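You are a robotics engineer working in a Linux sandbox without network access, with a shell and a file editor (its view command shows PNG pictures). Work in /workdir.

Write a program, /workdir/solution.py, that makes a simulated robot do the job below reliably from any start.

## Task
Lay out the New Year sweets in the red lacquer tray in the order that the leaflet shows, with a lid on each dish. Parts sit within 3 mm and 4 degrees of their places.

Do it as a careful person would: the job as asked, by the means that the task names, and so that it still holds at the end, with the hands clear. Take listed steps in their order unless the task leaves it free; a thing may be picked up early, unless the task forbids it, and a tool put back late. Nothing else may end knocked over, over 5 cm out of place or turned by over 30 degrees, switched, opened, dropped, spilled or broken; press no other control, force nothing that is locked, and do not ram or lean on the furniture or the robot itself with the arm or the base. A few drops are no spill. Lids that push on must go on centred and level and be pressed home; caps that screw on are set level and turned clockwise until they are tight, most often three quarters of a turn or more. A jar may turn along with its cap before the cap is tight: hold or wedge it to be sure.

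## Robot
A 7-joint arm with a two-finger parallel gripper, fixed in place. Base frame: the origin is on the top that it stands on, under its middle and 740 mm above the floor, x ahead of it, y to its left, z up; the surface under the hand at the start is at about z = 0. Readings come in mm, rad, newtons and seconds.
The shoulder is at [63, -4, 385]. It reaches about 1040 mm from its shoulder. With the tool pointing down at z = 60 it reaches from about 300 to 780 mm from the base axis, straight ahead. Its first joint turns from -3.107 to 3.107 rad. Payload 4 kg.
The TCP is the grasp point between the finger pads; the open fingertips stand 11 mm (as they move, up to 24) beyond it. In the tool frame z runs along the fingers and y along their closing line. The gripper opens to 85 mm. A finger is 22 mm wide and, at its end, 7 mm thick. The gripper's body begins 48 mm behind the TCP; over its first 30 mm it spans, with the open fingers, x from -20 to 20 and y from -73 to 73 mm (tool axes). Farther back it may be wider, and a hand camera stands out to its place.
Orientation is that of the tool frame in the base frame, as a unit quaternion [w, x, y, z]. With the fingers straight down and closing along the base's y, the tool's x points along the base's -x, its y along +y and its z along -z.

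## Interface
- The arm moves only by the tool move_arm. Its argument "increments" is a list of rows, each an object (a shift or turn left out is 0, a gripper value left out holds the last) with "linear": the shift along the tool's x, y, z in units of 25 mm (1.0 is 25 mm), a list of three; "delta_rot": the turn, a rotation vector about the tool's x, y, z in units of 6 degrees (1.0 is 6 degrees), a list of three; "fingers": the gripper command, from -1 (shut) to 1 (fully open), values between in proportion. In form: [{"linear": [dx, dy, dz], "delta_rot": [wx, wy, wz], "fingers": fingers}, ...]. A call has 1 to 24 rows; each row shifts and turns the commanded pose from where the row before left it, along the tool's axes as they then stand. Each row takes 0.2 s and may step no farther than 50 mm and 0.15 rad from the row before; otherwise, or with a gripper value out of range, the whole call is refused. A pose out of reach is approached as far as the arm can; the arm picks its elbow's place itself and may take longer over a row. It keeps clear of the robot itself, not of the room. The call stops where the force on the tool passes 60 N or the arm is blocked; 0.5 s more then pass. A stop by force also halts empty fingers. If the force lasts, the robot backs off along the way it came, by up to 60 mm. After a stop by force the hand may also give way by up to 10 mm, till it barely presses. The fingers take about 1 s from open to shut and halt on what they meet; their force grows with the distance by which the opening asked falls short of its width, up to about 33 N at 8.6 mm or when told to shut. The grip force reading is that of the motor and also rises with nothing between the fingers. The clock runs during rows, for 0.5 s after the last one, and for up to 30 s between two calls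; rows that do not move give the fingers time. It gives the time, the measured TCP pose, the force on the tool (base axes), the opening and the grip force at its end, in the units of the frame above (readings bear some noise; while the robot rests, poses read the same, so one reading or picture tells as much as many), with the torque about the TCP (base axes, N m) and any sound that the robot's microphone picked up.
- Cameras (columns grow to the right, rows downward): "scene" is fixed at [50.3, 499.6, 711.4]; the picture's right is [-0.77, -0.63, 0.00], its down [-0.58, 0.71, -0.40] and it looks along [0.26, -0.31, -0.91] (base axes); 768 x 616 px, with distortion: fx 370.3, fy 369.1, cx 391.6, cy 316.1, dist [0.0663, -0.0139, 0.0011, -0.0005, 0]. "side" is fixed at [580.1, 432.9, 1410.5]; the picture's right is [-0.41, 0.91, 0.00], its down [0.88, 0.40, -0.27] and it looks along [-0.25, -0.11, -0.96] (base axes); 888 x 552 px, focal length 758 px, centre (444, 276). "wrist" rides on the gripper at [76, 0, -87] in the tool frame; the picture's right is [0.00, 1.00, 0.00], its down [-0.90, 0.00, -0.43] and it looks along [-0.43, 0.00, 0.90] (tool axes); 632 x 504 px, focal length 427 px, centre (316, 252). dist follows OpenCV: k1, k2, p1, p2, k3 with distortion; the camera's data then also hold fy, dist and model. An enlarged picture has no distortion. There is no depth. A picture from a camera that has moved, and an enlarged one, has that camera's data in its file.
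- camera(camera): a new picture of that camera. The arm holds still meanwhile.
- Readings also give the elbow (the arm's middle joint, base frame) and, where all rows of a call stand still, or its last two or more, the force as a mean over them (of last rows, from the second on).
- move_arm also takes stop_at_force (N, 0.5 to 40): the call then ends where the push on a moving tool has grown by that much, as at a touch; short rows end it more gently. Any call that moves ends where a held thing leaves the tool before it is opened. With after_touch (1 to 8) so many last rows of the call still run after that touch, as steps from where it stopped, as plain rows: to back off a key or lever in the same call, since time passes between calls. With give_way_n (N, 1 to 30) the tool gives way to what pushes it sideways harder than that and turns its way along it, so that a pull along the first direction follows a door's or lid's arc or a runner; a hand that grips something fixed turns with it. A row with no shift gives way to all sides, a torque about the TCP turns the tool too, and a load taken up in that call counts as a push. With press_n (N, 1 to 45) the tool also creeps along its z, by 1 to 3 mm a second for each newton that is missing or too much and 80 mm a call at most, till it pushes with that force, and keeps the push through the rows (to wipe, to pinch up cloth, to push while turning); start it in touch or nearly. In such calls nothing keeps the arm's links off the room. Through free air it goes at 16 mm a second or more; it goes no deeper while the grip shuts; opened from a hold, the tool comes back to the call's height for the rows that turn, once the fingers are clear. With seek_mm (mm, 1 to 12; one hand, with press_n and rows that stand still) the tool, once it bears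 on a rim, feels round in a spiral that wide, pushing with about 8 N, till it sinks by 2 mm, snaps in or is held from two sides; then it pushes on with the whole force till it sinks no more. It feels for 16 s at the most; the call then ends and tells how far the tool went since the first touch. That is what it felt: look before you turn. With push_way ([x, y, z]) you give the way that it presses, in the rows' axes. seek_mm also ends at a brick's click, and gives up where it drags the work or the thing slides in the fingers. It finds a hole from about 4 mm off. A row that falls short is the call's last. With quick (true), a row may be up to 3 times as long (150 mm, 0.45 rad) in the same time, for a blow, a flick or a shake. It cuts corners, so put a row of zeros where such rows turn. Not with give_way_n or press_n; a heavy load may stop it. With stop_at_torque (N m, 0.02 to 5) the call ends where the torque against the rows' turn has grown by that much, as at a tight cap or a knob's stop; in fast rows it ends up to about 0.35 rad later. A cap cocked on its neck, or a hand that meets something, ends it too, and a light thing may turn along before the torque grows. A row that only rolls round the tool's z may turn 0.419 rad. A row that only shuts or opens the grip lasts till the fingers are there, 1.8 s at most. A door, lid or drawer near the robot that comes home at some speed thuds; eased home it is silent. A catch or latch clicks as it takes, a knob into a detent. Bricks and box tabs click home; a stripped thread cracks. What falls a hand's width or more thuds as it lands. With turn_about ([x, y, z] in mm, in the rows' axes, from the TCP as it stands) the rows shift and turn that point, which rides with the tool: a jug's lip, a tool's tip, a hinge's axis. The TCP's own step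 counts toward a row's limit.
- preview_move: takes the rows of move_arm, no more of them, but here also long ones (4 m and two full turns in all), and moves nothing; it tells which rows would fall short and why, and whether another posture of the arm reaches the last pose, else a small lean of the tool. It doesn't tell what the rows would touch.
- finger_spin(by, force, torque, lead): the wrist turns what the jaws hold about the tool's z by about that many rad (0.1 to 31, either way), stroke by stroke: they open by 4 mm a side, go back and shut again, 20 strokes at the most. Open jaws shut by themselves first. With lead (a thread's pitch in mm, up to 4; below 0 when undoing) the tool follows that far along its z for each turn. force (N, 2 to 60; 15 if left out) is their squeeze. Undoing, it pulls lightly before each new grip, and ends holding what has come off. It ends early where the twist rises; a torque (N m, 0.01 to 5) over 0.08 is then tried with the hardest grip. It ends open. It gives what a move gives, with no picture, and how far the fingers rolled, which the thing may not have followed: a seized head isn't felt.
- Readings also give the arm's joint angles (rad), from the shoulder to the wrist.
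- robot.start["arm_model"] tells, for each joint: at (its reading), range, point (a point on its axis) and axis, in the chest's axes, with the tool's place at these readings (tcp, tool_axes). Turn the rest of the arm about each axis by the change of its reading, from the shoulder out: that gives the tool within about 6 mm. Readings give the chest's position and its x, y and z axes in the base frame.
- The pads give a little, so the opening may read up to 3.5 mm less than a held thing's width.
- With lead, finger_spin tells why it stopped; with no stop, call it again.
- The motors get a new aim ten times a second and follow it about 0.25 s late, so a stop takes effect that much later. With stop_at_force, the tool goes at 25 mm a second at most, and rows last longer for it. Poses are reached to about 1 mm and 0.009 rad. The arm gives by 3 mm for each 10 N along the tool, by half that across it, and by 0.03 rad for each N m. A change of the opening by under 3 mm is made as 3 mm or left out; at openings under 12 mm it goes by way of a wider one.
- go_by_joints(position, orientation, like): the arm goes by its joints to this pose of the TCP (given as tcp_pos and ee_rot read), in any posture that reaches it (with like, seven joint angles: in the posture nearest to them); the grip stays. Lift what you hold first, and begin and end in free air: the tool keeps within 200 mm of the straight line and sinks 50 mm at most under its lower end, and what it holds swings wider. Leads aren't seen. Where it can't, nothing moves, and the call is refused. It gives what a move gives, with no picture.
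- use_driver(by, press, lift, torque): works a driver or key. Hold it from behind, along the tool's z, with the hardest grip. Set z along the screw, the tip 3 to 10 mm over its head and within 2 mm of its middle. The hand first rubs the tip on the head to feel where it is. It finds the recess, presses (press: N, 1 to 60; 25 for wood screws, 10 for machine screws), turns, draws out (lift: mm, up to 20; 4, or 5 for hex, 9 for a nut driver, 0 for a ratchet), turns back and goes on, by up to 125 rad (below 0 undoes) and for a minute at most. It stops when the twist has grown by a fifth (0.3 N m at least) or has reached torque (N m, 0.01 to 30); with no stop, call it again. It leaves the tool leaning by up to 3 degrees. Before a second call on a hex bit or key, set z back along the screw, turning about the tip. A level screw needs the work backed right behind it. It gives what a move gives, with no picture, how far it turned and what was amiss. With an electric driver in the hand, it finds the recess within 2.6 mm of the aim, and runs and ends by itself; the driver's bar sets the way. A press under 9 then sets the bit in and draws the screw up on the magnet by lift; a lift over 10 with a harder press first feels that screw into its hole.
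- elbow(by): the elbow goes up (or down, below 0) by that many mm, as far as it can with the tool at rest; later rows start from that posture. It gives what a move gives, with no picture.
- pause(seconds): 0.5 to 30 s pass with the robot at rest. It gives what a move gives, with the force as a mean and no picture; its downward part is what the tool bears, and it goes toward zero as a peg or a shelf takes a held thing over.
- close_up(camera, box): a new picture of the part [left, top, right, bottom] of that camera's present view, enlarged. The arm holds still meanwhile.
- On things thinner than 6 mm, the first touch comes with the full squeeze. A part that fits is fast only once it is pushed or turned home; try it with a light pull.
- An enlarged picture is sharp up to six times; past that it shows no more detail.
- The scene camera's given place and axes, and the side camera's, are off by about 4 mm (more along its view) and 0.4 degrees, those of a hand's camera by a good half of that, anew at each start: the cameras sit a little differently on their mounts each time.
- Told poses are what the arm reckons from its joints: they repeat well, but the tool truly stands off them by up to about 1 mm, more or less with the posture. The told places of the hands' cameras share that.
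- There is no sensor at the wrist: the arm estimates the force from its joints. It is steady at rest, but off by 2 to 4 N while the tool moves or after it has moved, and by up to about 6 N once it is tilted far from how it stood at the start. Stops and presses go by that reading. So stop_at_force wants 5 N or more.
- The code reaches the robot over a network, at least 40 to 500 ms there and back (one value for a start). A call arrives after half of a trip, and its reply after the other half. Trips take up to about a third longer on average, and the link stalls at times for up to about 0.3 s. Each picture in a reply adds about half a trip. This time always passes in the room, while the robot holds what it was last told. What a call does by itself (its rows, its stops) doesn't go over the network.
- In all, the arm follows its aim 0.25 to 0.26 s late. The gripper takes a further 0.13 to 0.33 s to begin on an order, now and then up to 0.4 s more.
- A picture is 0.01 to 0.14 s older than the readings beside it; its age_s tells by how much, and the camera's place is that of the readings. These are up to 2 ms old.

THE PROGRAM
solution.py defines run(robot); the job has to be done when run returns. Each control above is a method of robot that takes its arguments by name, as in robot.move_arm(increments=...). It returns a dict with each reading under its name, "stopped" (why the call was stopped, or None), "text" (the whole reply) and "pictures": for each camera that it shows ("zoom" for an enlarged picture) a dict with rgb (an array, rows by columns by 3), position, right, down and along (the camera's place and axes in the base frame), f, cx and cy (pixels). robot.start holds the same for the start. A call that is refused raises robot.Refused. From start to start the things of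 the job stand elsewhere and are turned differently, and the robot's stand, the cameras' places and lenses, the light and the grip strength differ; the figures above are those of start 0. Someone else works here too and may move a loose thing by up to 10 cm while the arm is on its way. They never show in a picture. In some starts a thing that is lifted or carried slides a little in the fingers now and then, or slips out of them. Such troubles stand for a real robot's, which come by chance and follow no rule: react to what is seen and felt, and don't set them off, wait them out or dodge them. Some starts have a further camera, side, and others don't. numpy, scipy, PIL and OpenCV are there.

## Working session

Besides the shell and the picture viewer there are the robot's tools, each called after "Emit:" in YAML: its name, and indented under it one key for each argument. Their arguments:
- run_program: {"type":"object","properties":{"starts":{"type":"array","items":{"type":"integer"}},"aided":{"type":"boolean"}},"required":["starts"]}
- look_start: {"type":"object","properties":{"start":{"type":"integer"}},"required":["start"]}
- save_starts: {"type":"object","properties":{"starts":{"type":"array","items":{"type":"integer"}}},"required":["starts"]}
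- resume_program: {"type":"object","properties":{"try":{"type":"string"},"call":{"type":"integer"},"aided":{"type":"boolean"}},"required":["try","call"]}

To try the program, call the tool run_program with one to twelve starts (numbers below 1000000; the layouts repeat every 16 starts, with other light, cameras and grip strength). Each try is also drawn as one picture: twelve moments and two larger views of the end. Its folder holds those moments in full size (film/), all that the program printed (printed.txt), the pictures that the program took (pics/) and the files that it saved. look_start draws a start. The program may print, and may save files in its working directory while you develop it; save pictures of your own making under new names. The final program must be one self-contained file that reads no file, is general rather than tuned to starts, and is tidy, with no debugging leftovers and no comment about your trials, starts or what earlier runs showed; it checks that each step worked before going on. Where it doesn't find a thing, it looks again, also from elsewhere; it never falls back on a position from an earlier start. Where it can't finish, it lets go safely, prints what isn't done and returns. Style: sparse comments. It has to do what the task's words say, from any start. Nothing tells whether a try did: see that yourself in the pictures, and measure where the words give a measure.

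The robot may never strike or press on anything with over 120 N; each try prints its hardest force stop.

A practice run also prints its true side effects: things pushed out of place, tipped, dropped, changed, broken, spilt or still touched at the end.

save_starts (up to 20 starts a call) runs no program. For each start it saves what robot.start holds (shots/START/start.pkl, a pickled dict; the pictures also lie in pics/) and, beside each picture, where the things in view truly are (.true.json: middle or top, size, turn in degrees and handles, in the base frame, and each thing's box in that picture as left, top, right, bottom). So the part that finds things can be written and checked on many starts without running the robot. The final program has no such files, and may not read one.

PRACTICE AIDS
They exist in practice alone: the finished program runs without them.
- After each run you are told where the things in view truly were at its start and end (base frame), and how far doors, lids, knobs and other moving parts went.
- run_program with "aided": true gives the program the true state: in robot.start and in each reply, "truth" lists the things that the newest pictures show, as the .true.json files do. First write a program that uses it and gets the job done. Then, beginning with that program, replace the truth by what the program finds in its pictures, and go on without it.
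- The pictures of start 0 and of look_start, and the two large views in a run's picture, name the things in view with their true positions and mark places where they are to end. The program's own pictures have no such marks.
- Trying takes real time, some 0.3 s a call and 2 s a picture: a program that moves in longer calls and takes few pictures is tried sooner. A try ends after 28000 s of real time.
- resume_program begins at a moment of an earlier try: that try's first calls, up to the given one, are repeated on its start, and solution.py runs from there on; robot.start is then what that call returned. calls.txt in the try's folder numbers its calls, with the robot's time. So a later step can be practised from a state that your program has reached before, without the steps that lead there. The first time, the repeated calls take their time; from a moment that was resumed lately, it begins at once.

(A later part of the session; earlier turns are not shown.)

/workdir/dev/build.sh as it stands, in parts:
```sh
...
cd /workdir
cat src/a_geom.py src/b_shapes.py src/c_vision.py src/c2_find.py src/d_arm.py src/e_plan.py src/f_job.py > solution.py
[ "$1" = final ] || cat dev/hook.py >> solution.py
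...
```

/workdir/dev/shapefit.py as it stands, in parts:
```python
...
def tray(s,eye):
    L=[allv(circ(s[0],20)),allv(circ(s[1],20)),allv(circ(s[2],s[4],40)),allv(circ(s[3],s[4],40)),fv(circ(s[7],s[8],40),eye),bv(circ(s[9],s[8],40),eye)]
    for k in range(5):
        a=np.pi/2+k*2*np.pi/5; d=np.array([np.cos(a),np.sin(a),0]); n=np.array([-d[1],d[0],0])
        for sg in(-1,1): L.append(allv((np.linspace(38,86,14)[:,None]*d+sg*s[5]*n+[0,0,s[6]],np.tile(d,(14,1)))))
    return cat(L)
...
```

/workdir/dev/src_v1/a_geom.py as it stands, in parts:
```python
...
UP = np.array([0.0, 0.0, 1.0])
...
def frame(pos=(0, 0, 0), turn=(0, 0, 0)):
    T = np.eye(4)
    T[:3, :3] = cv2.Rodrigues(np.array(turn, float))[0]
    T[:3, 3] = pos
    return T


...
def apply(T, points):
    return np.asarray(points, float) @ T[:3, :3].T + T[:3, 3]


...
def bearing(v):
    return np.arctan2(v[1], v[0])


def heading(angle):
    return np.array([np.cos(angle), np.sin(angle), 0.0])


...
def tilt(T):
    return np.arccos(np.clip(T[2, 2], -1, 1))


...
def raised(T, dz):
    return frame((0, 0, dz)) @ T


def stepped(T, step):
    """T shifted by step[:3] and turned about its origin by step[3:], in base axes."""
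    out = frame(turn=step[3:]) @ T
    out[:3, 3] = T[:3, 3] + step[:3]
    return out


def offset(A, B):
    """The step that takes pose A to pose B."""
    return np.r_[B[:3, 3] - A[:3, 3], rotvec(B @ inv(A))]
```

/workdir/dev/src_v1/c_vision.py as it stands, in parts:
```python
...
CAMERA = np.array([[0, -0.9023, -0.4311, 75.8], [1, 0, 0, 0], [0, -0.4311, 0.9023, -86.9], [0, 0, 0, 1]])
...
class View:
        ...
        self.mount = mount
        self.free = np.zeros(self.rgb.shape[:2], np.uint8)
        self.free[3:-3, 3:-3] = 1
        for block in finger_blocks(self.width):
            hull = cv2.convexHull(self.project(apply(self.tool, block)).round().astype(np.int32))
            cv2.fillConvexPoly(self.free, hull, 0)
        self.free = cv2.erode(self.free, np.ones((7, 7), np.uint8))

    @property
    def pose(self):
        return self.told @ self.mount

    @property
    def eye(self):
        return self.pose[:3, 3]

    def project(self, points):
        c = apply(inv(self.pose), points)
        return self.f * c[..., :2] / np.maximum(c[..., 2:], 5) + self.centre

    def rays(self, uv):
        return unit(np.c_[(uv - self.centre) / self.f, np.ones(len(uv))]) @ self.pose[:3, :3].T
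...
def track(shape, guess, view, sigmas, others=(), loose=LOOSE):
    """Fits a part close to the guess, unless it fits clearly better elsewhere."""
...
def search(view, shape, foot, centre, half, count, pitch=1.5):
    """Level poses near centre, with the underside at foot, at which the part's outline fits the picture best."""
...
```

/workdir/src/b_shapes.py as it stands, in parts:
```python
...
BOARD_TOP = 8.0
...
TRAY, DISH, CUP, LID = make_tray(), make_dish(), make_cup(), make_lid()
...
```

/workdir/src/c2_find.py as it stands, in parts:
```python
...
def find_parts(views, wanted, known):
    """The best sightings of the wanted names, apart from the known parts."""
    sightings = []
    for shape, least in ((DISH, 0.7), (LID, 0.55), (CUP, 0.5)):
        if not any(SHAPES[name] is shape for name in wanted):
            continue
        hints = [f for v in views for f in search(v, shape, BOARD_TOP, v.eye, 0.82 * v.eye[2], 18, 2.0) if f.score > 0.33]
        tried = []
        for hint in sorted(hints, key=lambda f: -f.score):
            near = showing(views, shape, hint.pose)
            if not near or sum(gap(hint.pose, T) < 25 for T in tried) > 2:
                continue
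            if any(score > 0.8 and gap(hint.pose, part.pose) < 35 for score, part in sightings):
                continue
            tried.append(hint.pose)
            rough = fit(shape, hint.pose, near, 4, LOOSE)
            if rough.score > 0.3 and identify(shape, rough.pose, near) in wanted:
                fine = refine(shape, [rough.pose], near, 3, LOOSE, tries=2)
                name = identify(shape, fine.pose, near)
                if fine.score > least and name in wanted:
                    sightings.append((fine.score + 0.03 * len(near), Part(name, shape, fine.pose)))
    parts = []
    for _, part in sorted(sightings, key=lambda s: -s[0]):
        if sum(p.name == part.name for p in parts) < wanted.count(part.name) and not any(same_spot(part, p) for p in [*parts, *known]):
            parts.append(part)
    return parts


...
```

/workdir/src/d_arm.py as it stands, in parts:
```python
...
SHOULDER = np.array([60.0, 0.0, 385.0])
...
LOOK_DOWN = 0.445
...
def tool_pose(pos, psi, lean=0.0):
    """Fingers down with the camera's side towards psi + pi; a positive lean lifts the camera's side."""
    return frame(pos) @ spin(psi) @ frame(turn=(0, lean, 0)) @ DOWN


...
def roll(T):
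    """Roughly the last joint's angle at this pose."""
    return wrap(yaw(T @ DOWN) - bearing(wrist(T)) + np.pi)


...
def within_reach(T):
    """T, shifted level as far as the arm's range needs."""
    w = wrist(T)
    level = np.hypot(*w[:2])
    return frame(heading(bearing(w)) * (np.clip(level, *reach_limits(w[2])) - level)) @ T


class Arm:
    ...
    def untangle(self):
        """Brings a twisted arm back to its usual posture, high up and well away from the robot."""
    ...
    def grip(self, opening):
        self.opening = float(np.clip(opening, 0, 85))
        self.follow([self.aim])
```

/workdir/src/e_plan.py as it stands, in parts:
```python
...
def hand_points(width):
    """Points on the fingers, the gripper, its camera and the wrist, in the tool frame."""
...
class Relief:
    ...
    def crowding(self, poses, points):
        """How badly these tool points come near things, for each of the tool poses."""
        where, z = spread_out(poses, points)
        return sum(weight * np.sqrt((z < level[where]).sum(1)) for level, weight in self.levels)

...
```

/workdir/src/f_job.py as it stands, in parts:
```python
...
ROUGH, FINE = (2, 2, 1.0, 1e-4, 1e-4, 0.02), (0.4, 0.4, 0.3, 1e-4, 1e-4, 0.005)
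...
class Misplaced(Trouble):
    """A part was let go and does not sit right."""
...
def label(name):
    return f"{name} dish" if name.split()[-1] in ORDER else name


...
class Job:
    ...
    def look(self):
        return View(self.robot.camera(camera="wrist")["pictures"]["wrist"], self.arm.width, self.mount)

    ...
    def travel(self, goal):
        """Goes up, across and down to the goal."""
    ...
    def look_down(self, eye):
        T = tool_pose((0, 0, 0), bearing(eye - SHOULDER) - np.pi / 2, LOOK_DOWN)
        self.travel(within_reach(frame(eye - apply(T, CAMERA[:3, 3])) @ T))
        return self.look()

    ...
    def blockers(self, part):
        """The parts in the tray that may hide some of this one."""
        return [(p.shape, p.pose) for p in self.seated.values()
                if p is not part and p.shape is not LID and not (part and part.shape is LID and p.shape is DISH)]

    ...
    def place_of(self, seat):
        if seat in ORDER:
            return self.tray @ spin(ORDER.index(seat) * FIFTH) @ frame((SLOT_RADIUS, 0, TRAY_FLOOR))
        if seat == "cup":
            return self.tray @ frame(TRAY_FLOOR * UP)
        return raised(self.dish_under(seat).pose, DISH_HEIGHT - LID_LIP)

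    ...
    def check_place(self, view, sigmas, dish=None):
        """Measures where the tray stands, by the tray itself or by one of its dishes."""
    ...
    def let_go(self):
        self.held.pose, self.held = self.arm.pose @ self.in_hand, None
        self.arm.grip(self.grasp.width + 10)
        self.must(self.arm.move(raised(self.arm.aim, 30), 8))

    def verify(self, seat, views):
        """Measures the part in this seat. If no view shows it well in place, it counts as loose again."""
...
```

```bash
cd /workdir; cat src/f_job.py
```

```text
# ---------------------------------------------------------------- the job

SEATS = ORDER + ("cup",) + tuple(f"lid on {name}" for name in ORDER)
# Least heights of the empty hand and of a carried part on the way.
ROAM, CARRY = 90.0, 58.0
TOUCH = 7.0
# How far something may be from where it is expected: in x, y, z and about them.
ROUGH, FINE = (2, 2, 1.0, 1e-4, 1e-4, 0.02), (0.4, 0.4, 0.3, 1e-4, 1e-4, 0.005)
UNMOVED = (0.3, 0.3, 0.3, 0.005, 0.005, 0.006)


class Slipped(Trouble):
    """A part left the fingers."""


class Misplaced(Trouble):
    """A part was let go and does not sit right."""


class TrayMoved(Trouble):
    """The tray has to be found anew."""


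def label(name):
    return f"{name} dish" if name.split()[-1] in ORDER else name


def standing_off(T):
    """The tool drawn back from T to where the camera sees well what is between the fingers there."""
    return within_reach(T @ frame((-30, 0, -95)))


class Job:
    def __init__(self, robot):
        self.robot, self.arm = robot, Arm(robot)
        self.mount = np.eye(4)
        self.fixed = fixed_heights(None, np.zeros(GRID.shape[:2], bool))
        self.tray, self.ground = None, 0
        self.loose, self.seated = [], {}
        self.held = self.grasp = self.in_hand = self.origin = None
        self.failures, self.failed_holds = Counter(), []
        self.lost, self.sought = True, None

    # ---- looking and getting about

    def look(self):
        return View(self.robot.camera(camera="wrist")["pictures"]["wrist"], self.arm.width, self.mount)

    def relief(self, without=None):
        heights = self.fixed
        things = [(TRAY, self.tray)] if self.tray is not None else []
        things += [(p.shape, p.pose) for p in self.loose + list(self.seated.values()) if p not in (without, self.held)]
        for shape, pose in things:
            tops = [apply(pose, shape.outline[0] + UP)] + [apply(pose, circle(KNOB_RADIUS, LID_HEIGHT)[0])] * (shape is LID)
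            for top in tops:
                heights = np.maximum(heights, cover(top, top[:, 2].max()))
        return Relief(heights)

    def must(self, stopped):
        if self.held and self.arm.width < max(1.0, self.grasp.width - 6):
            raise Slipped(f"the {label(self.held.name)} slipped out of the fingers")
        if stopped:
            raise Trouble(stopped)

    def route(self, goal):
        """The clearest way to above the goal, and where it begins; what is held stays low and over bare ground."""
        arm, relief, points = self.arm, self.relief(), hand_points(self.arm.width)
        if self.held:
            load = apply(self.in_hand, body_points(self.held.shape))
            points = np.r_[points, load]
        lowest = (CARRY if self.held else ROAM) - min((points @ T[2, :3]).min() for T in (arm.aim, goal))
        if gap(arm.aim, goal) < 70 and np.linalg.norm(offset(arm.aim, goal)[3:]) < 0.3:
            lowest = max(arm.aim[2, 3], goal[2, 3])
        ways = []
        for rise, bulge in product((0, 12, 28, 50, 90, 180), (0, 40, -40, 80, -80, 120, -120)):
            ends = [within_reach(raised(T, max(0, lowest + rise - T[2, 3]))) for T in (arm.aim, goal)]
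            way = arm.path(*ends, bulge)
            crowding = relief.crowding(way, points)
            cost = (crowding + crowding ** 2 / 4).mean() + 0.003 * rise + 0.002 * abs(bulge)
            if self.held:
                cost += 0.012 * rise + 0.006 * relief.overflight(way, load, self.ground)
            ways.append((cost, ends[0], way))
        return min(ways, key=lambda w: w[0])[1:]

    def travel(self, goal):
        """Goes up, across and down to the goal."""
        arm = self.arm
        for _ in range(3):
            above, way = self.route(goal)
            if above[2, 3] > arm.aim[2, 3] + 2:
                self.must(arm.move(above, 20 if self.held else 40))
            stopped = arm.glide(way, 25 if self.held else 45)
            arm.lift_elbow()
            if stopped != FELL_SHORT:
                break
        self.must(stopped)
        if way[-1][2, 3] > goal[2, 3] + 2:
            self.must(arm.move(goal, 12, stop_at_force=15))

    def look_down(self, eye):
        T = tool_pose((0, 0, 0), bearing(eye - SHOULDER) - np.pi / 2, LOOK_DOWN)
        self.travel(within_reach(frame(eye - apply(T, CAMERA[:3, 3])) @ T))
        return self.look()

    # ---- finding the tray and the parts

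    def shift_tray(self, pose):
        for part in self.seated.values():
            part.pose = pose @ inv(self.tray) @ part.pose
        self.tray = pose

    def blockers(self, part):
        """The parts in the tray that may hide some of this one."""
        return [(p.shape, p.pose) for p in self.seated.values()
                if p is not part and p.shape is not LID and not (part and part.shape is LID and p.shape is DISH)]

    def find_tray(self, views):
        """The tray's pose, with its slots numbered as before if it has been seen before."""
        hints = [f for v in views for f in search(v, TRAY, 0, v.eye, 0.7 * v.eye[2], 1, 3.0)]
        hint = best_of(hints)
        if hint.score < 0.36:
            return None
        near = showing(views, TRAY, hint.pose)
        pose = fit(TRAY, hint.pose, near, 4, (30, 30, 0.3, 1e-4, 1e-4, 0.5)).pose
        if self.tray is None:
            return pose

        def likeness(T):
            dishes = [p for p in self.seated.values() if p.shape is DISH]
            named = sum(identify(DISH, T @ inv(self.tray) @ p.pose, near) == p.name for p in dishes)
            return named - 0.2 * abs(wrap(yaw(T) - yaw(self.tray)))
        return max((pose @ spin(k * FIFTH) for k in range(5)), key=likeness)

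    def calibrate(self):
        views, outward = [], bearing(self.tray[:3, 3] - SHOULDER)
        for psi in outward + np.pi + np.sign(roll(self.arm.aim)) * np.array([2.0, 0.0, -2.0]):
            self.travel(within_reach(tool_pose(self.tray[:3, 3] + 160 * UP - 25 * heading(psi), psi)))
            views.append(self.look())
        mount = np.eye(4)
        for view in views:
            view.calibrate(mount)
        found = calibrate(self.tray, views, mount)
        if found.score < 0.55:
            self.tray = None
            raise TrayMoved("the tray is not where it was seen")
        self.mount, self.tray = mount, levelled(found.pose)

    def survey(self):
        """Looks over the whole table, from further places as long as something is missing."""
        self.arm.grip(85)
        self.must(self.arm.move(within_reach(raised(self.arm.aim, max(0, 375 - self.arm.aim[2, 3])))))
        wanted = [seat.split()[0] for seat in SEATS if seat not in self.seated]
        views, self.loose = [], []
        for radius, height, count in ((450, 530, 13), (570, 420, 12), (380, 400, 10)):
            bearings = np.linspace(1.45, -1.55, count)[::1 if bearing(wrist(self.arm.aim)) > 0 else -1]
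            views += [self.look_down(SHOULDER * (1, 1, 0) + radius * heading(b) + height * UP) for b in bearings]
            tray = self.find_tray(views)
            if tray is None:
                continue
            if self.tray is None:
                self.tray = tray
                self.calibrate()
                for view in views:
                    view.calibrate(self.mount)
                leaflet = find_leaflet(views)
                self.fixed = fixed_heights(leaflet, find_trug(views))
                front = yaw(leaflet[0]) + np.pi if leaflet else bearing(SHOULDER - self.tray[:3, 3])
                self.tray = self.tray @ spin(np.round(wrap(front - yaw(self.tray)) / FIFTH) * FIFTH)
            else:
                self.shift_tray(tray)
            self.loose = find_parts(views, wanted, self.seated.values())
            if len(self.loose) == len(wanted):
                break
        if self.tray is None:
            raise TrayMoved("the tray is not to be seen")
        self.ground = np.maximum(self.ground, cover(GRID[self.relief().heights > 0]))
        self.lost, self.sought = False, None

    def look_round(self, part):
        """Looks for a part near its last place, and for others that it may have pushed."""
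        self.arm.grip(85)
        spot = part.pose[:3, 3] * (1, 1, 0)
        views = [self.look_down(spot + 360 * UP + 70 * heading(bearing(spot - SHOULDER) + a)) for a in (1, -1, np.pi)]
        found = find_parts(views, [p.name for p in self.loose], self.seated.values())
        kept = [p for p in self.loose if p is not part
                and not any(f.name == p.name and (p.shape is not LID or gap(f.pose, p.pose) < 35) for f in found)]
        self.lost, self.sought = len(kept + found) != len(self.loose), None
        self.loose = kept + found

    # ---- taking a part

    def dish_under(self, seat):
        return self.seated[seat.split()[-1]] if seat.startswith("lid") else None

    def place_of(self, seat):
        if seat in ORDER:
            return self.tray @ spin(ORDER.index(seat) * FIFTH) @ frame((SLOT_RADIUS, 0, TRAY_FLOOR))
        if seat == "cup":
            return self.tray @ frame(TRAY_FLOOR * UP)
        return raised(self.dish_under(seat).pose, DISH_HEIGHT - LID_LIP)

    def awkwardness(self, grasp, tools, without):
        where, z = spread_out(tools, SIGHT)
        hidden = np.sqrt((z < self.fixed[where]).sum(1))
        return self.relief(without).crowding(tools, hand_points(grasp.opening)) + hidden + [strain(T) for T in tools]

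    def plan(self, parts, seats):
        """The next of these parts, its seat, its grasp and its hold, such that the others can be done too."""
        shape, choices, tables = parts[0].shape, [], []
        for grasp in GRASPS[shape.name]:
            poses, costs = holds(shape, grasp)
            taking = np.array([self.awkwardness(grasp, p.pose @ poses, p) for p in parts])
            setting = np.array([self.awkwardness(grasp, self.place_of(s) @ poses, self.dish_under(s)) for s in seats])
            if shape is CUP:
                setting = np.tile(setting.reshape(-1, len(LEANS)).min(0), (1, len(ROUND)))
            for where, hold in (failed[1:] for failed in self.failed_holds if failed[0] is grasp):
                alike = np.array([np.linalg.norm(offset(hold, T)[3:]) < 0.25 for T in poses])
                taking += 4 * np.outer([gap(p.pose, where) < 20 for p in parts], alike)
            choices += [(grasp, T) for T in poses]
            tables.append(taking[:, None] + setting + costs)
        costs = np.concatenate(tables, axis=2)
        i, j = min(zip(*linear_sum_assignment(costs.min(2))), key=lambda pair: costs[pair].min())
        return parts[i], seats[j], *choices[costs[i, j].argmin()]

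    def sight(self, part, view):
        """Finds the part again near its last place. Returns whether it lies much as it was thought to."""
        hints = search(view, part.shape, part.pose[2, 3], part.pose[:3, 3], 60, 2)
        found = settle(part.shape, [part.pose] + [f.pose for f in hints], [view], 3, self.blockers(part))
        if found.score < part.shape.good - 0.22 or found.share < 0.5 or identify(part.shape, found.pose, [view]) != part.name:
            raise Trouble(f"the {label(part.name)} is not where it was")
        if any(same_spot(Part(part.name, part.shape, found.pose), p) for p in self.seated.values()):
            raise Trouble(f"the {label(part.name)} is not where it was")
        if part.shape is CUP:
            found.pose = found.pose @ spin(yaw(part.pose) - yaw(found.pose))
        change, part.pose = offset(part.pose, found.pose), found.pose
        return np.linalg.norm(change[:3]) < 15 and np.linalg.norm(change[3:]) < 0.25

    def take(self, part, grasp, hold):
        """Picks the part up. Returns False if it lies otherwise than planned for."""
        arm, shape = self.arm, part.shape
        arm.opening = grasp.opening
        self.travel(standing_off(part.pose @ hold))
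        views = [self.look()]
        if not self.sight(part, views[0]):
            return False
        over = frame((shape.height - grasp.tips[2] + 14) * UP)
        self.must(arm.move(part.pose @ over @ hold, 15, stop_at_force=10))
        views.append(self.look())
        found = settle(shape, [part.pose], views, 1.5, self.blockers(part))
        if gap(found.pose, part.pose) > 8 or fit(shape, found.pose, views[1:], 1, LOOSE).score < shape.good - 0.3:
            self.must(arm.move(standing_off(arm.aim)))
            return False
        part.pose = found.pose
        if reach_margin(part.pose @ hold) < -2:
            raise Trouble(f"the {label(part.name)} is out of reach with this hold")
        self.must(arm.move(part.pose @ over @ frame(-6 * UP) @ hold, 8, stop_at_force=TOUCH))
        arm.move(part.pose @ hold, 4, stop_at_force=TOUCH)
        if np.linalg.norm(offset(arm.pose, part.pose @ hold)[:3]) > 4.5:
            raise Trouble(f"the fingers did not get down round the {label(part.name)}")
        reached = arm.pose
        arm.grip(grasp.width - 12)
        if not grasp.filled(arm.width):
            raise Trouble(f"the fingers did not close on the {label(part.name)}")
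        self.held, self.grasp = part, grasp
        self.in_hand = frame((inv(reached) @ part.pose @ hold)[:3, 3] * (1, 0, 1)) @ inv(hold)
        self.origin = part.pose
        self.must(arm.move(raised(arm.aim, 30), 10))
        self.check_hold(self.look(), (2, 2, 2, 0.02, 0.02, 0.04))
        return True

    def check_hold(self, view, sigmas):
        """Measures how the held part sits in the fingers."""
        part = self.held
        found = track(part.shape, view.tool @ self.in_hand, view, sigmas)
        if found.score < part.shape.good - 0.35:
            raise Trouble(f"the {label(part.name)} is not seen in the fingers")
        part.pose, self.in_hand = found.pose, inv(view.tool) @ found.pose

    # ---- setting it down

    def check_place(self, view, sigmas, dish=None):
        """Measures where the tray stands, by the tray itself or by one of its dishes."""
        shape, pose = (DISH, dish.pose) if dish else (TRAY, self.tray)
        others = self.blockers(dish) + ([(self.held.shape, self.held.pose)] if self.held else [])
        found = track(shape, pose, view, sigmas, others, (10, 10, 1.0, 1e-4, 1e-4, 0.2))
        if found.score < shape.good - 0.35:
            raise TrayMoved("the tray is not where it was")
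        self.shift_tray(levelled(found.pose) @ inv(pose) @ self.tray)

    def set_down(self, seat):
        arm, part, dish = self.arm, self.held, self.dish_under(seat)
        entry = LID_LIP if dish else TRAY_HEIGHT - TRAY_FLOOR
        turn = np.eye(4)
        if part.shape is CUP:
            tools = [self.place_of(seat) @ spin(a) @ inv(self.in_hand) for a in ROUND]
            turning = np.abs([wrap(roll(T) - roll(arm.aim)) for T in tools])
            turn = spin(ROUND[np.argmin(self.awkwardness(self.grasp, tools, part) + 0.1 * turning)])

        def over(height, aside=(0, 0)):
            return self.place_of(seat) @ frame((*aside, height)) @ turn @ inv(self.in_hand)

        for aside in ((0, 0), (0, 0), (1, 0), (-1, 0), (0, 1), (0, -1)):
            behind = over(0) @ frame((-38, 0, -50))
            self.travel(within_reach(raised(behind, max(0, over(52)[2, 3] - behind[2, 3]))))
            for sigmas, heights in ((ROUGH, (52, entry + 20)), (FINE, (entry + 8, entry + 4.5, entry + 1.5))):
                view = self.look()
                self.check_hold(view, UNMOVED)
                self.check_place(view, sigmas, dish)
                if reach_margin(over(0)) < -1:
                    raise Trouble(f"the place of the {label(seat)} is out of reach with this hold")
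                for height in heights:
                    self.must(arm.move(over(height, aside), 3 + height / 4, stop_at_force=10))
            arm.move(over(-5, aside), 2, stop_at_force=TOUCH)
            self.must(None)
            if offset(over(0), arm.pose)[2] < 0.5 * entry:
                break
            self.must(arm.move(raised(arm.aim, 25), 8))
        else:
            raise Trouble(f"the {label(seat)} does not go into its place")
        self.let_go()
        self.loose.remove(part)
        self.seated[seat], part.pose = part, self.place_of(seat)
        self.must(arm.move(standing_off(raised(arm.aim, -30))))
        view = self.look()
        if not dish:
            self.check_place(view, ROUGH)
        self.verify(seat, [view])

    def let_go(self):
        self.held.pose, self.held = self.arm.pose @ self.in_hand, None
        self.arm.grip(self.grasp.width + 10)
        self.must(self.arm.move(raised(self.arm.aim, 30), 8))

    def verify(self, seat, views):
        """Measures the part in this seat. If no view shows it well in place, it counts as loose again."""
        part, place = self.seated[seat], self.place_of(seat)
        for view in views:
            found = track(part.shape, place, view, (1.5, 1.5, 0.7, 0.003, 0.003, 0.03), self.blockers(part))
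            miss = offset(place, found.pose)
            seen = found.score > part.shape.good - 0.32
            turned = abs(miss[5]) > 0.055 and part.shape is not CUP
            if seen and np.hypot(*miss[:2]) < 2.4 and miss[2] < 2.2 and tilt(found.pose) < 0.045 and not turned:
                part.pose = stepped(place, miss * (1, 1, 0, 0, 0, 1))
                return
        del self.seated[seat]
        part.pose = found.pose if seen else place
        self.loose.append(part)
        raise Misplaced(f"the {label(seat)} does not sit right")

    def inspect(self):
        """Checks from above all that is in the tray; the lids bear witness for their dishes."""
        views = [self.look_down(self.tray[:3, 3] + 300 * UP + 30 * heading(a)) for a in (0, np.pi)]
        self.check_place(views[0], ROUGH)
        for seat in [s for s in self.seated if f"lid on {s}" not in self.seated]:
            self.verify(seat, views)

    # ---- the whole

    def recover(self):
        """Sets down what is held where it came from and draws the open hand up."""
        arm, part = self.arm, self.held
        arm.grip(arm.opening)
        if part:
            try:
                self.must(None)
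                self.travel(within_reach(raised(self.origin, 25) @ inv(self.in_hand)))
            except Trouble:
                pass
            for _ in range(4):
                if arm.width < max(1.0, self.grasp.width - 6) or arm.move(raised(arm.aim, -40), 5, stop_at_force=TOUCH):
                    break
            part.pose = arm.pose @ self.in_hand
        self.held = None
        arm.grip(arm.width + 10)
        arm.move(raised(arm.aim, 60), 10, stop_at_force=20)
        arm.untangle()

    def open_seats(self):
        """The seats still to fill, in order, but for those given up and the lids of missing dishes."""
        return [s for s in SEATS if s not in self.seated and self.failures[s.split()[0]] < 8 * (1 + s.startswith("lid"))
                and (not s.startswith("lid") or s.split()[-1] in self.seated)]

    def do_next(self, seats):
        name = seats[0].split()[0]
        for _ in range(4):
            parts = [p for p in self.loose if p.name == name]
            if not parts:
                self.failures[name] += 3
                self.lost = True
                raise Trouble(f"the {label(name)} is not to be found")
            part, seat, grasp, hold = self.plan(parts, seats if name == "lid" else seats[:1])
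            self.sought = part
            self.failed_holds.append((grasp, part.pose, hold))
            try:
                if self.take(part, grasp, hold):
                    self.set_down(seat)
                    self.failed_holds, self.sought = [], None
                    return
            except (Slipped, TrayMoved):
                self.failed_holds.pop()
                raise
        raise Trouble(f"the {label(name)} cannot be made out clearly")

    def run(self):
        while sum(self.failures.values()) < 40 and self.failures["looking"] < 5:
            step = "looking"
            try:
                if self.sought in self.loose and not self.lost:
                    self.look_round(self.sought)
                if self.lost:
                    self.survey()
                seats = self.open_seats()
                if not seats:
                    self.inspect()
                    break
                step = seats[0].split()[0]
                self.do_next(seats)
            except Misplaced as trouble:
                print(f"Trying again: {trouble}")
                self.failures[step] += 1
                self.sought = self.loose[-1]
            except (Trouble, self.robot.Refused) as trouble:
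                print(f"Trying again: {trouble}")
                self.failures[step] += 1
                self.lost |= isinstance(trouble, TrayMoved)
                self.recover()
        self.arm.move(within_reach(raised(self.arm.aim, max(0, 250 - self.arm.aim[2, 3]))), stop_at_force=20)
        undone = [label(seat) for seat in SEATS if seat not in self.seated]
        print("Not done: " + ", ".join(undone) if undone else "All is in place.")


def run(robot):
    Job(robot).run()
```

```bash
cd /workdir; cat dev/hook.py dev/chaos.py dev/fromtruth.py dev/rl.py dev/vlib.py
```

```text
# ==== dev hooks
import pickle, time, traceback
np.set_printoptions(precision=2, suppress=True, linewidth=220)
_log = open('log.txt', 'w'); _pics = []; _truth = {}; _t0 = time.time()
def L(*a): print(*a, file=_log); _log.flush()
def _p(T): return np.r_[T[:3, 3], np.degrees(yaw(T)), np.degrees(tilt(T))]
def _terr(shape, T):
    c = apply(T, UP * shape.height / 2); key = {'tray': 'lacquer', 'dish': 'sweet dish', 'cup': 'cup', 'lid': 'petal lid'}[shape.name]
    X = [x for x in _truth.get('now', []) if key in x['name'] and 'board' not in x['name']]
    if not X: return ''
    x = min(X, key=lambda x: np.linalg.norm(c - x['centre']))
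    dy = yaw(T) - np.radians(x['yaw']) - (np.pi / 2 + FIFTH / 2 if shape is TRAY else 0)
    return 'err %s' % np.r_[c - x['centre'], np.degrees(wrap(dy, shape.period)) if shape.period else 0, np.degrees(tilt(T)) - x['tilt']]
def _wrap(owner, name, after, before=None):
    f = owner[name] if isinstance(owner, dict) else getattr(owner, name)
    def g(*a, **k):
        if before: before(*a, **k)
        r = f(*a, **k); after(r, *a, **k); return r
    if isinstance(owner, dict): owner[name] = g
    else: setattr(owner, name, g)
_quiet = [0]
def _follow(r, arm, poses, **o):
    rp = arm.reply
    extra = [l for l in rp['text'].split('\n') if 'sound' in l or 'click' in l or 'thud' in l]
    if not _quiet[0] or r: L('    mv n%d t%.0f' % (len(poses), rp['t']), np.array(rp['tcp_pos']), 'miss', offset(poses[-1], arm.pose)[:3].round(1), np.degrees(offset(poses[-1], arm.pose)[3:]).round(1), 'F', np.array(rp['contact_force']).round(0), 'w', rp['width'], 'q', np.array(rp['joint angles'])[[2, 4, 6]].round(1), (r or '')[:90], *extra)
_wrap(Arm, 'follow', _follow)
def _look(v, job):
    _pics.append(dict(jpg=cv2.imencode('.png', v.rgb)[1], told=v.told, f=v.f, centre=v.centre, width=v.width, mount=job.mount.copy(), truth=_truth.get('now'), held=job.held and job.held.name, in_hand=job.in_hand, tray=job.tray, seated={k: p.pose for k, p in job.seated.items()}, fits=[]))
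    v.index = len(_pics) - 1
_wrap(Job, 'look', _look)
_depth = [0]
def _fitted(r, shape, guesses, views, *a, **k):
    _depth[0] -= 1
    if _depth[0] == 0 and not _quiet[0]:
        L('  fit pic%d' % views[-1].index, shape.name, _p(r.pose), 'score %.2f share %.2f' % (r.score, r.share), 'd', offset(guesses[0], r.pose)[:3].round(1), np.degrees(offset(guesses[0], r.pose)[3:]).round(1), _terr(shape, r.pose))
        _pics[views[-1].index]['fits'].append((shape.name, r.pose, guesses[0], r.score))
def _in(*a, **k): _depth[0] += 1
for _n in ('refine', 'settle'): _wrap(globals(), _n, _fitted, _in)
_wrap(globals(), 'track', lambda r, sh, g, v, *a, **k: _fitted(r, sh, [g], [v]), _in)
def _surveyed(r, job):
    _quiet[0] = 0
    L('SURVEY tray', _p(job.tray), 'mount', offset(np.eye(4), job.mount) * [1, 1, 1, 57, 57, 57], 'pics', len(_pics), 'cpu', round(time.time() - _t0))
    for p in job.loose: L('   ', p.name, _p(p.pose))
def _q(*a, **k): _quiet[0] = 1
_wrap(Job, 'survey', _surveyed, _q)
def _looked(r, job, part):
    _quiet[0] = 0
    L('ROUND', part.name, _p(part.pose), 'lost', job.lost, 'pics', len(_pics), 'cpu', round(time.time() - _t0))
    for p in job.loose:
        if gap(p.pose, part.pose) < 150: L('   ', p.name, _p(p.pose), _terr(p.shape, p.pose))
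    L('    true', [(x['name'].split()[0], x['centre'], x['yaw'], x['tilt']) for x in _truth.get('now', []) if 'yaw' in x and np.hypot(*(x['centre'][:2] - part.pose[:2, 3])) < 120 and 'board' not in x['name']])
    _pics[-1]['round'] = (part.name, part.pose, [(p.name, p.pose) for p in job.loose])
_wrap(Job, 'look_round', _looked, _q)
_wrap(globals(), 'find_leaflet', lambda r, v: L('leaflet', r and (_p(r[0]), r[1], r[2])))
def _planned(r, job, parts, seats):
    part, seat, grasp, hold = r; A = part.pose @ hold; B = job.place_of(seat) @ hold
    L('PLAN', part.name, _p(part.pose), '->', seat, grasp.tips, 'lean', round(split(hold)[1][1], 2), 'margins', round(reach_margin(A)), round(reach_margin(B)), 'roll', round(roll(A), 1), round(roll(B), 1), 'crowd',
      *[job.relief(w).crowding([T], hand_points(grasp.opening)).round(1) for T, w in ((A, part), (B, job.dish_under(seat)))])
_wrap(Job, 'plan', _planned)
def _set(r, job, seat):
    p = job.seated.get(seat)
    if p: L('SET', seat, _p(inv(job.place_of(seat)) @ p.pose), 't', job.arm.reply['t'], 'cpu', round(time.time() - _t0))
_wrap(Job, 'set_down', _set)
_trouble_init = Trouble.__init__
def _ti(self, *a): _quiet[0] = 0; _depth[0] = 0; L('TROUBLE', *a); _trouble_init(self, *a)
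Trouble.__init__ = _ti
_run = run
def run(robot):
    class Spy:
        start, Refused = robot.start, robot.Refused
        def __getattr__(self, n):
            def g(**k):
                r = getattr(robot, n)(**k)
                if n == 'camera' and 'truth' in r: _truth['now'] = r['truth']
                return r
            return g
    try: _run(Spy())
    except Exception: traceback.print_exc(file=_log); print(traceback.format_exc()[-300:])
    pickle.dump(_pics, open('pics.pkl', 'wb')); _log.close()

# ==== dev: drops parts on purpose
import random
_rnd = random.Random(); _job = []; _count = [None]; _drops = [0]
CHAOS = 0.5
_wrap(Job, '__init__', lambda r, job, robot: _job.append(job))
def _arm_count(r, job, *a):
    if r and _rnd.random() < CHAOS and job.failures[job.held.name] < 4 + 5 * (job.held.name == 'lid'): _count[0] = _rnd.randint(2, 30)
    else: _count[0] = None
_wrap(Job, 'take', _arm_count)
_plain = Arm.follow
def _chaotic(arm, poses, **o):
    job = _job[0]
    if not job.held or _count[0] is None: return _plain(arm, poses, **o)
    if _count[0] > len(poses):
        _count[0] -= len(poses); return _plain(arm, poses, **o)
    k, _count[0] = _count[0], None
    k = min(k, 20)
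    keep = arm.opening; rows = []; at = arm.aim
    for i, T in enumerate((poses + [poses[-1]] * 4)[:k + 4]):
        step = inv(at) @ T; at = T
        rows.append({"linear": (step[:3, 3] / 25).tolist(), "delta_rot": (rotvec(step) / np.radians(6)).tolist(), "fingers": (keep if i < k - 1 else min(85, job.grasp.width + 22)) / 42.5 - 1})
    arm.reply = arm.robot.move_arm(increments=rows); arm.aim = arm.pose
    L('DROP', job.held.name, _p(arm.pose @ job.in_hand))
    arm.move(raised(arm.aim, 40), 10) if False else None
    arm.reply = dict(arm.reply, width=0.0); arm.opening = min(85, job.grasp.width + 22)
    job.held.pose, job.held = arm.pose @ job.in_hand, None
    raise Slipped('dropped on purpose')
Arm.follow = _chaotic

def from_truth(job):
    for x in job.robot.start['truth']:
        n = x['name']
        if 'lacquer' in n: job.tray = frame(np.array(x['centre']) * (1, 1, 0)) @ spin(np.radians(x['yaw']) + np.pi / 2 + FIFTH / 2)
        name = n.split()[0] if n.endswith('sweet dish') else 'cup' if 'cup' in n else 'lid' if 'petal lid' in n else None
        if name: job.loose.append(Part(name, SHAPES[name], frame(np.array(x['centre']) - UP * SHAPES[name].height / 2) @ spin(np.radians(x['yaw']))))
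    job.lost = False
from vlib import *
SH={s.name:s for s in (TRAY,DISH,CUP,LID)}
def pics(run):
    run=glob.glob('/workdir/runs/'+run+'*')[0]
    return pickle.load(open(run+'/pics.pkl','rb'))
def view(p):
    T=p['told']
    return View(dict(rgb=cv2.imdecode(p['jpg'],1),f=p['f'],cx=p['centre'][0]+.5,cy=p['centre'][1]+.5,right=T[:3,0],down=T[:3,1],along=T[:3,2],position=T[:3,3]),p['width'],p['mount'])
def show(p,raw=False):
    v=view(p); im=v.rgb[:,:,::-1].copy()
    if not raw:
        for (n,T,g,s),col in zip(p['fits'],[(255,0,0),(0,0,255),(255,0,255),(255,255,0)]*3): im=draw(v,[(SH[n],T)],im,col)
    return im
if __name__=='__main__':
    P=pics(sys.argv[1]); ids=sys.argv[3:]
    ims=[]
    for i in ids:
        im=show(P[int(i.rstrip('r'))],i.endswith('r')); cv2.putText(im,i,(5,20),0,.7,(0,0,255),2); ims.append(im)
    cols=min(3,len(ids)); mont(ims,'/workdir/dev/v.png',cols,int(sys.argv[2]) or None)
import sys, pickle, glob, time
sys.path.insert(0,'/workdir/dev')
from mont import mont
from truth import truth
exec(''.join(open('/workdir/src/'+f).read() for f in ('a_geom.py','b_shapes.py','c_vision.py','c2_find.py','d_arm.py')).replace('        pull = np.c_','        self.rows, self.str = rows, weight\n        pull = np.c_'))
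np.set_printoptions(precision=2,suppress=True,linewidth=200)
RUNS=sorted(glob.glob('/workdir/runs/006_start*'))+['/workdir/runs/005_start4']
def shape_of(n): return TRAY if 'lacq' in n else CUP if 'cup' in n else LID if n.endswith('lid') else DISH if n.endswith('dish') else None
def load(run):
    L=pickle.load(open(run+'/log.pkl','rb')); M=np.eye(4); T={}
    for t,r in L:
        for x in r['truth']:
            if shape_of(x['name']): T[(x['name'],*x['centre'][:2])]=x
    return [(t,View(r['pictures']['wrist'],85.1,M)) for t,r in L],list(T.values()),M
def tpose(x): return frame(np.array(x['centre'])-UP*shape_of(x['name']).height/2)@spin(np.radians(x['yaw']))
def perr(T,x):
    sh=shape_of(x['name']); c=apply(T,UP*sh.height/2)
    return np.r_[c-x['centre'],np.degrees(wrap(yaw(T)-np.radians(x['yaw']),sh.period)) if sh.period else 0,np.degrees(tilt(T))-x['tilt']]
def draw(v,items,im=None,col=(255,0,0)):
    im=v.rgb[:,:,::-1].copy() if im is None else im
    for sh,T in items:
        rows=sh.edges(apply(inv(T),v.eye)); P=apply(T,rows[:,:3])
        for p,ok in zip(v.project(P),v.shows(P)):
            if np.abs(p).max()<3000: cv2.circle(im,tuple(int(a*16) for a in p),12,col if ok else (0,255,0),-1,cv2.LINE_AA,4)
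    return im
```

```bash
cd /workdir; python - <<'EOF'
import re
p='src/f_job.py'; s=open(p).read()
old=s[s.index("    def look_down(self, eye):"):s.index("    # ---- finding the tray and the parts")]
new='''    def look_at(self, spot, distance, psi, lean=0.0):
        """A picture of the spot, from higher up where the hand would come near something."""
        T, relief = tool_pose((0, 0, 0), psi, lean), self.relief()
        T = frame(spot - apply(T @ CAMERA, distance * UP)) @ T
        goals = [within_reach(raised(T, rise)) for rise in range(0, 241, 20)]
        self.travel(goals[np.argmin(relief.crowding(goals, hand_points(self.arm.width)))])
        return self.look()

    def look_from_all_sides(self, spot, distance):
        turns = np.copysign(2.0, roll(self.arm.aim)) * np.array([1, 0, -1])
        return [self.look_at(spot, distance, bearing(SHOULDER - spot) + turn) for turn in turns]

'''
s=s.replace(old,new)
s=s.replace('''        views, outward = [], bearing(self.tray[:3, 3] - SHOULDER)
        for psi in outward + np.pi + np.sign(roll(self.arm.aim)) * np.array([2.0, 0.0, -2.0]):
            self.travel(within_reach(tool_pose(self.tray[:3, 3] + 160 * UP - 25 * heading(psi), psi)))
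            views.append(self.look())
        mount = np.eye(4)
''','''        views, mount = self.look_from_all_sides(self.tray[:3, 3] + 35 * UP, 235), np.eye(4)
''')
s=s.replace('''            views += [self.look_down(SHOULDER * (1, 1, 0) + radius * heading(b) + height * UP) for b in bearings]
''','''            views += [self.look_at(SHOULDER * (1, 1, 0) + radius * heading(b), height, b - np.pi / 2, LOOK_DOWN) for b in bearings]
''')
s=s.replace('''        spot = part.pose[:3, 3] * (1, 1, 0)
        views = [self.look_down(spot + 360 * UP + 70 * heading(bearing(spot - SHOULDER) + a)) for a in (1, -1, np.pi)]
''','''        views = self.look_from_all_sides(part.pose[:3, 3] * (1, 1, 0) + 30 * UP, 330)
''')
s=s.replace('''        arm.opening = grasp.opening
        self.travel(''','''        arm.untangle()
        arm.opening = grasp.opening
        self.travel(''')
old=s[s.index("        view = self.look()\n        if not dish:"):s.index("    def let_go(self):")]
new='''        if self.sitting(seat, self.look()) <= 0:
            self.inspect([seat])

'''
s=s.replace(old,new)
old=s[s.index("    def verify(self, seat, views):"):s.index("    # ---- the whole")]
new='''    def sitting(self, seat, view):
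        """How strongly the view speaks for (above 0) or against the part being well in this seat."""
        part = self.seated[seat]
        if part.shape is not LID:
            self.check_place(view, ROUGH)
        place = self.place_of(seat)
        found = track(part.shape, place, view, (1.5, 1.5, 0.7, 0.003, 0.003, 0.03), self.blockers(part))
        miss, weight = offset(place, found.pose), max(0, found.score - part.shape.good + 0.32)
        turned = abs(miss[5]) > 0.055 and part.shape is not CUP
        if np.hypot(*miss[:2]) > 2.4 or miss[2] > 2.2 or tilt(found.pose) > 0.045 or turned:
            return -weight
        if weight:
            part.pose = stepped(place, miss * (1, 1, 0, 0, 0, 1))
        return weight

    def inspect(self, seats):
        """Checks these seats from all sides. What does not sit right counts as loose again."""
        self.arm.grip(85)
        votes = Counter()
        for view in self.look_from_all_sides(self.tray[:3, 3] + 40 * UP, 235):
            self.check_place(view, ROUGH)
            votes.update({seat: self.sitting(seat, view) for seat in seats})
        wrong = [seat for seat in seats if votes[seat] <= 0]
        self.loose += [self.seated.pop(seat) for seat in wrong]
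        if wrong:
            raise Misplaced(f"the {label(wrong[-1])} does not sit right")

'''
s=s.replace(old,new)
s=s.replace("                    self.inspect()\n","                    self.inspect([s for s in self.seated if f\"lid on {s}\" not in self.seated])\n")
open(p,'w').write(s)

p='src/c_vision.py'; s=open(p).read()
s=s.replace('''    def project(self, points):''','''    @property
    def focus(self):
        """Where the middle of the picture lies on the table."""
        return self.eye - self.pose[:3, 2] * self.eye[2] / self.pose[2, 2]

    def project(self, points):''')
open(p,'w').write(s)
p='src/c2_find.py'; s=open(p).read()
s=s.replace("search(v, shape, BOARD_TOP, v.eye, 0.82 * v.eye[2], 18, 2.0)","search(v, shape, BOARD_TOP, v.focus, 0.82 * v.eye[2], 18, 2.0)")
open(p,'w').write(s)
EOF
grep -n "look_down" src/*.py dev/hook.py; dev/build.sh
```

```text
(no output)
```

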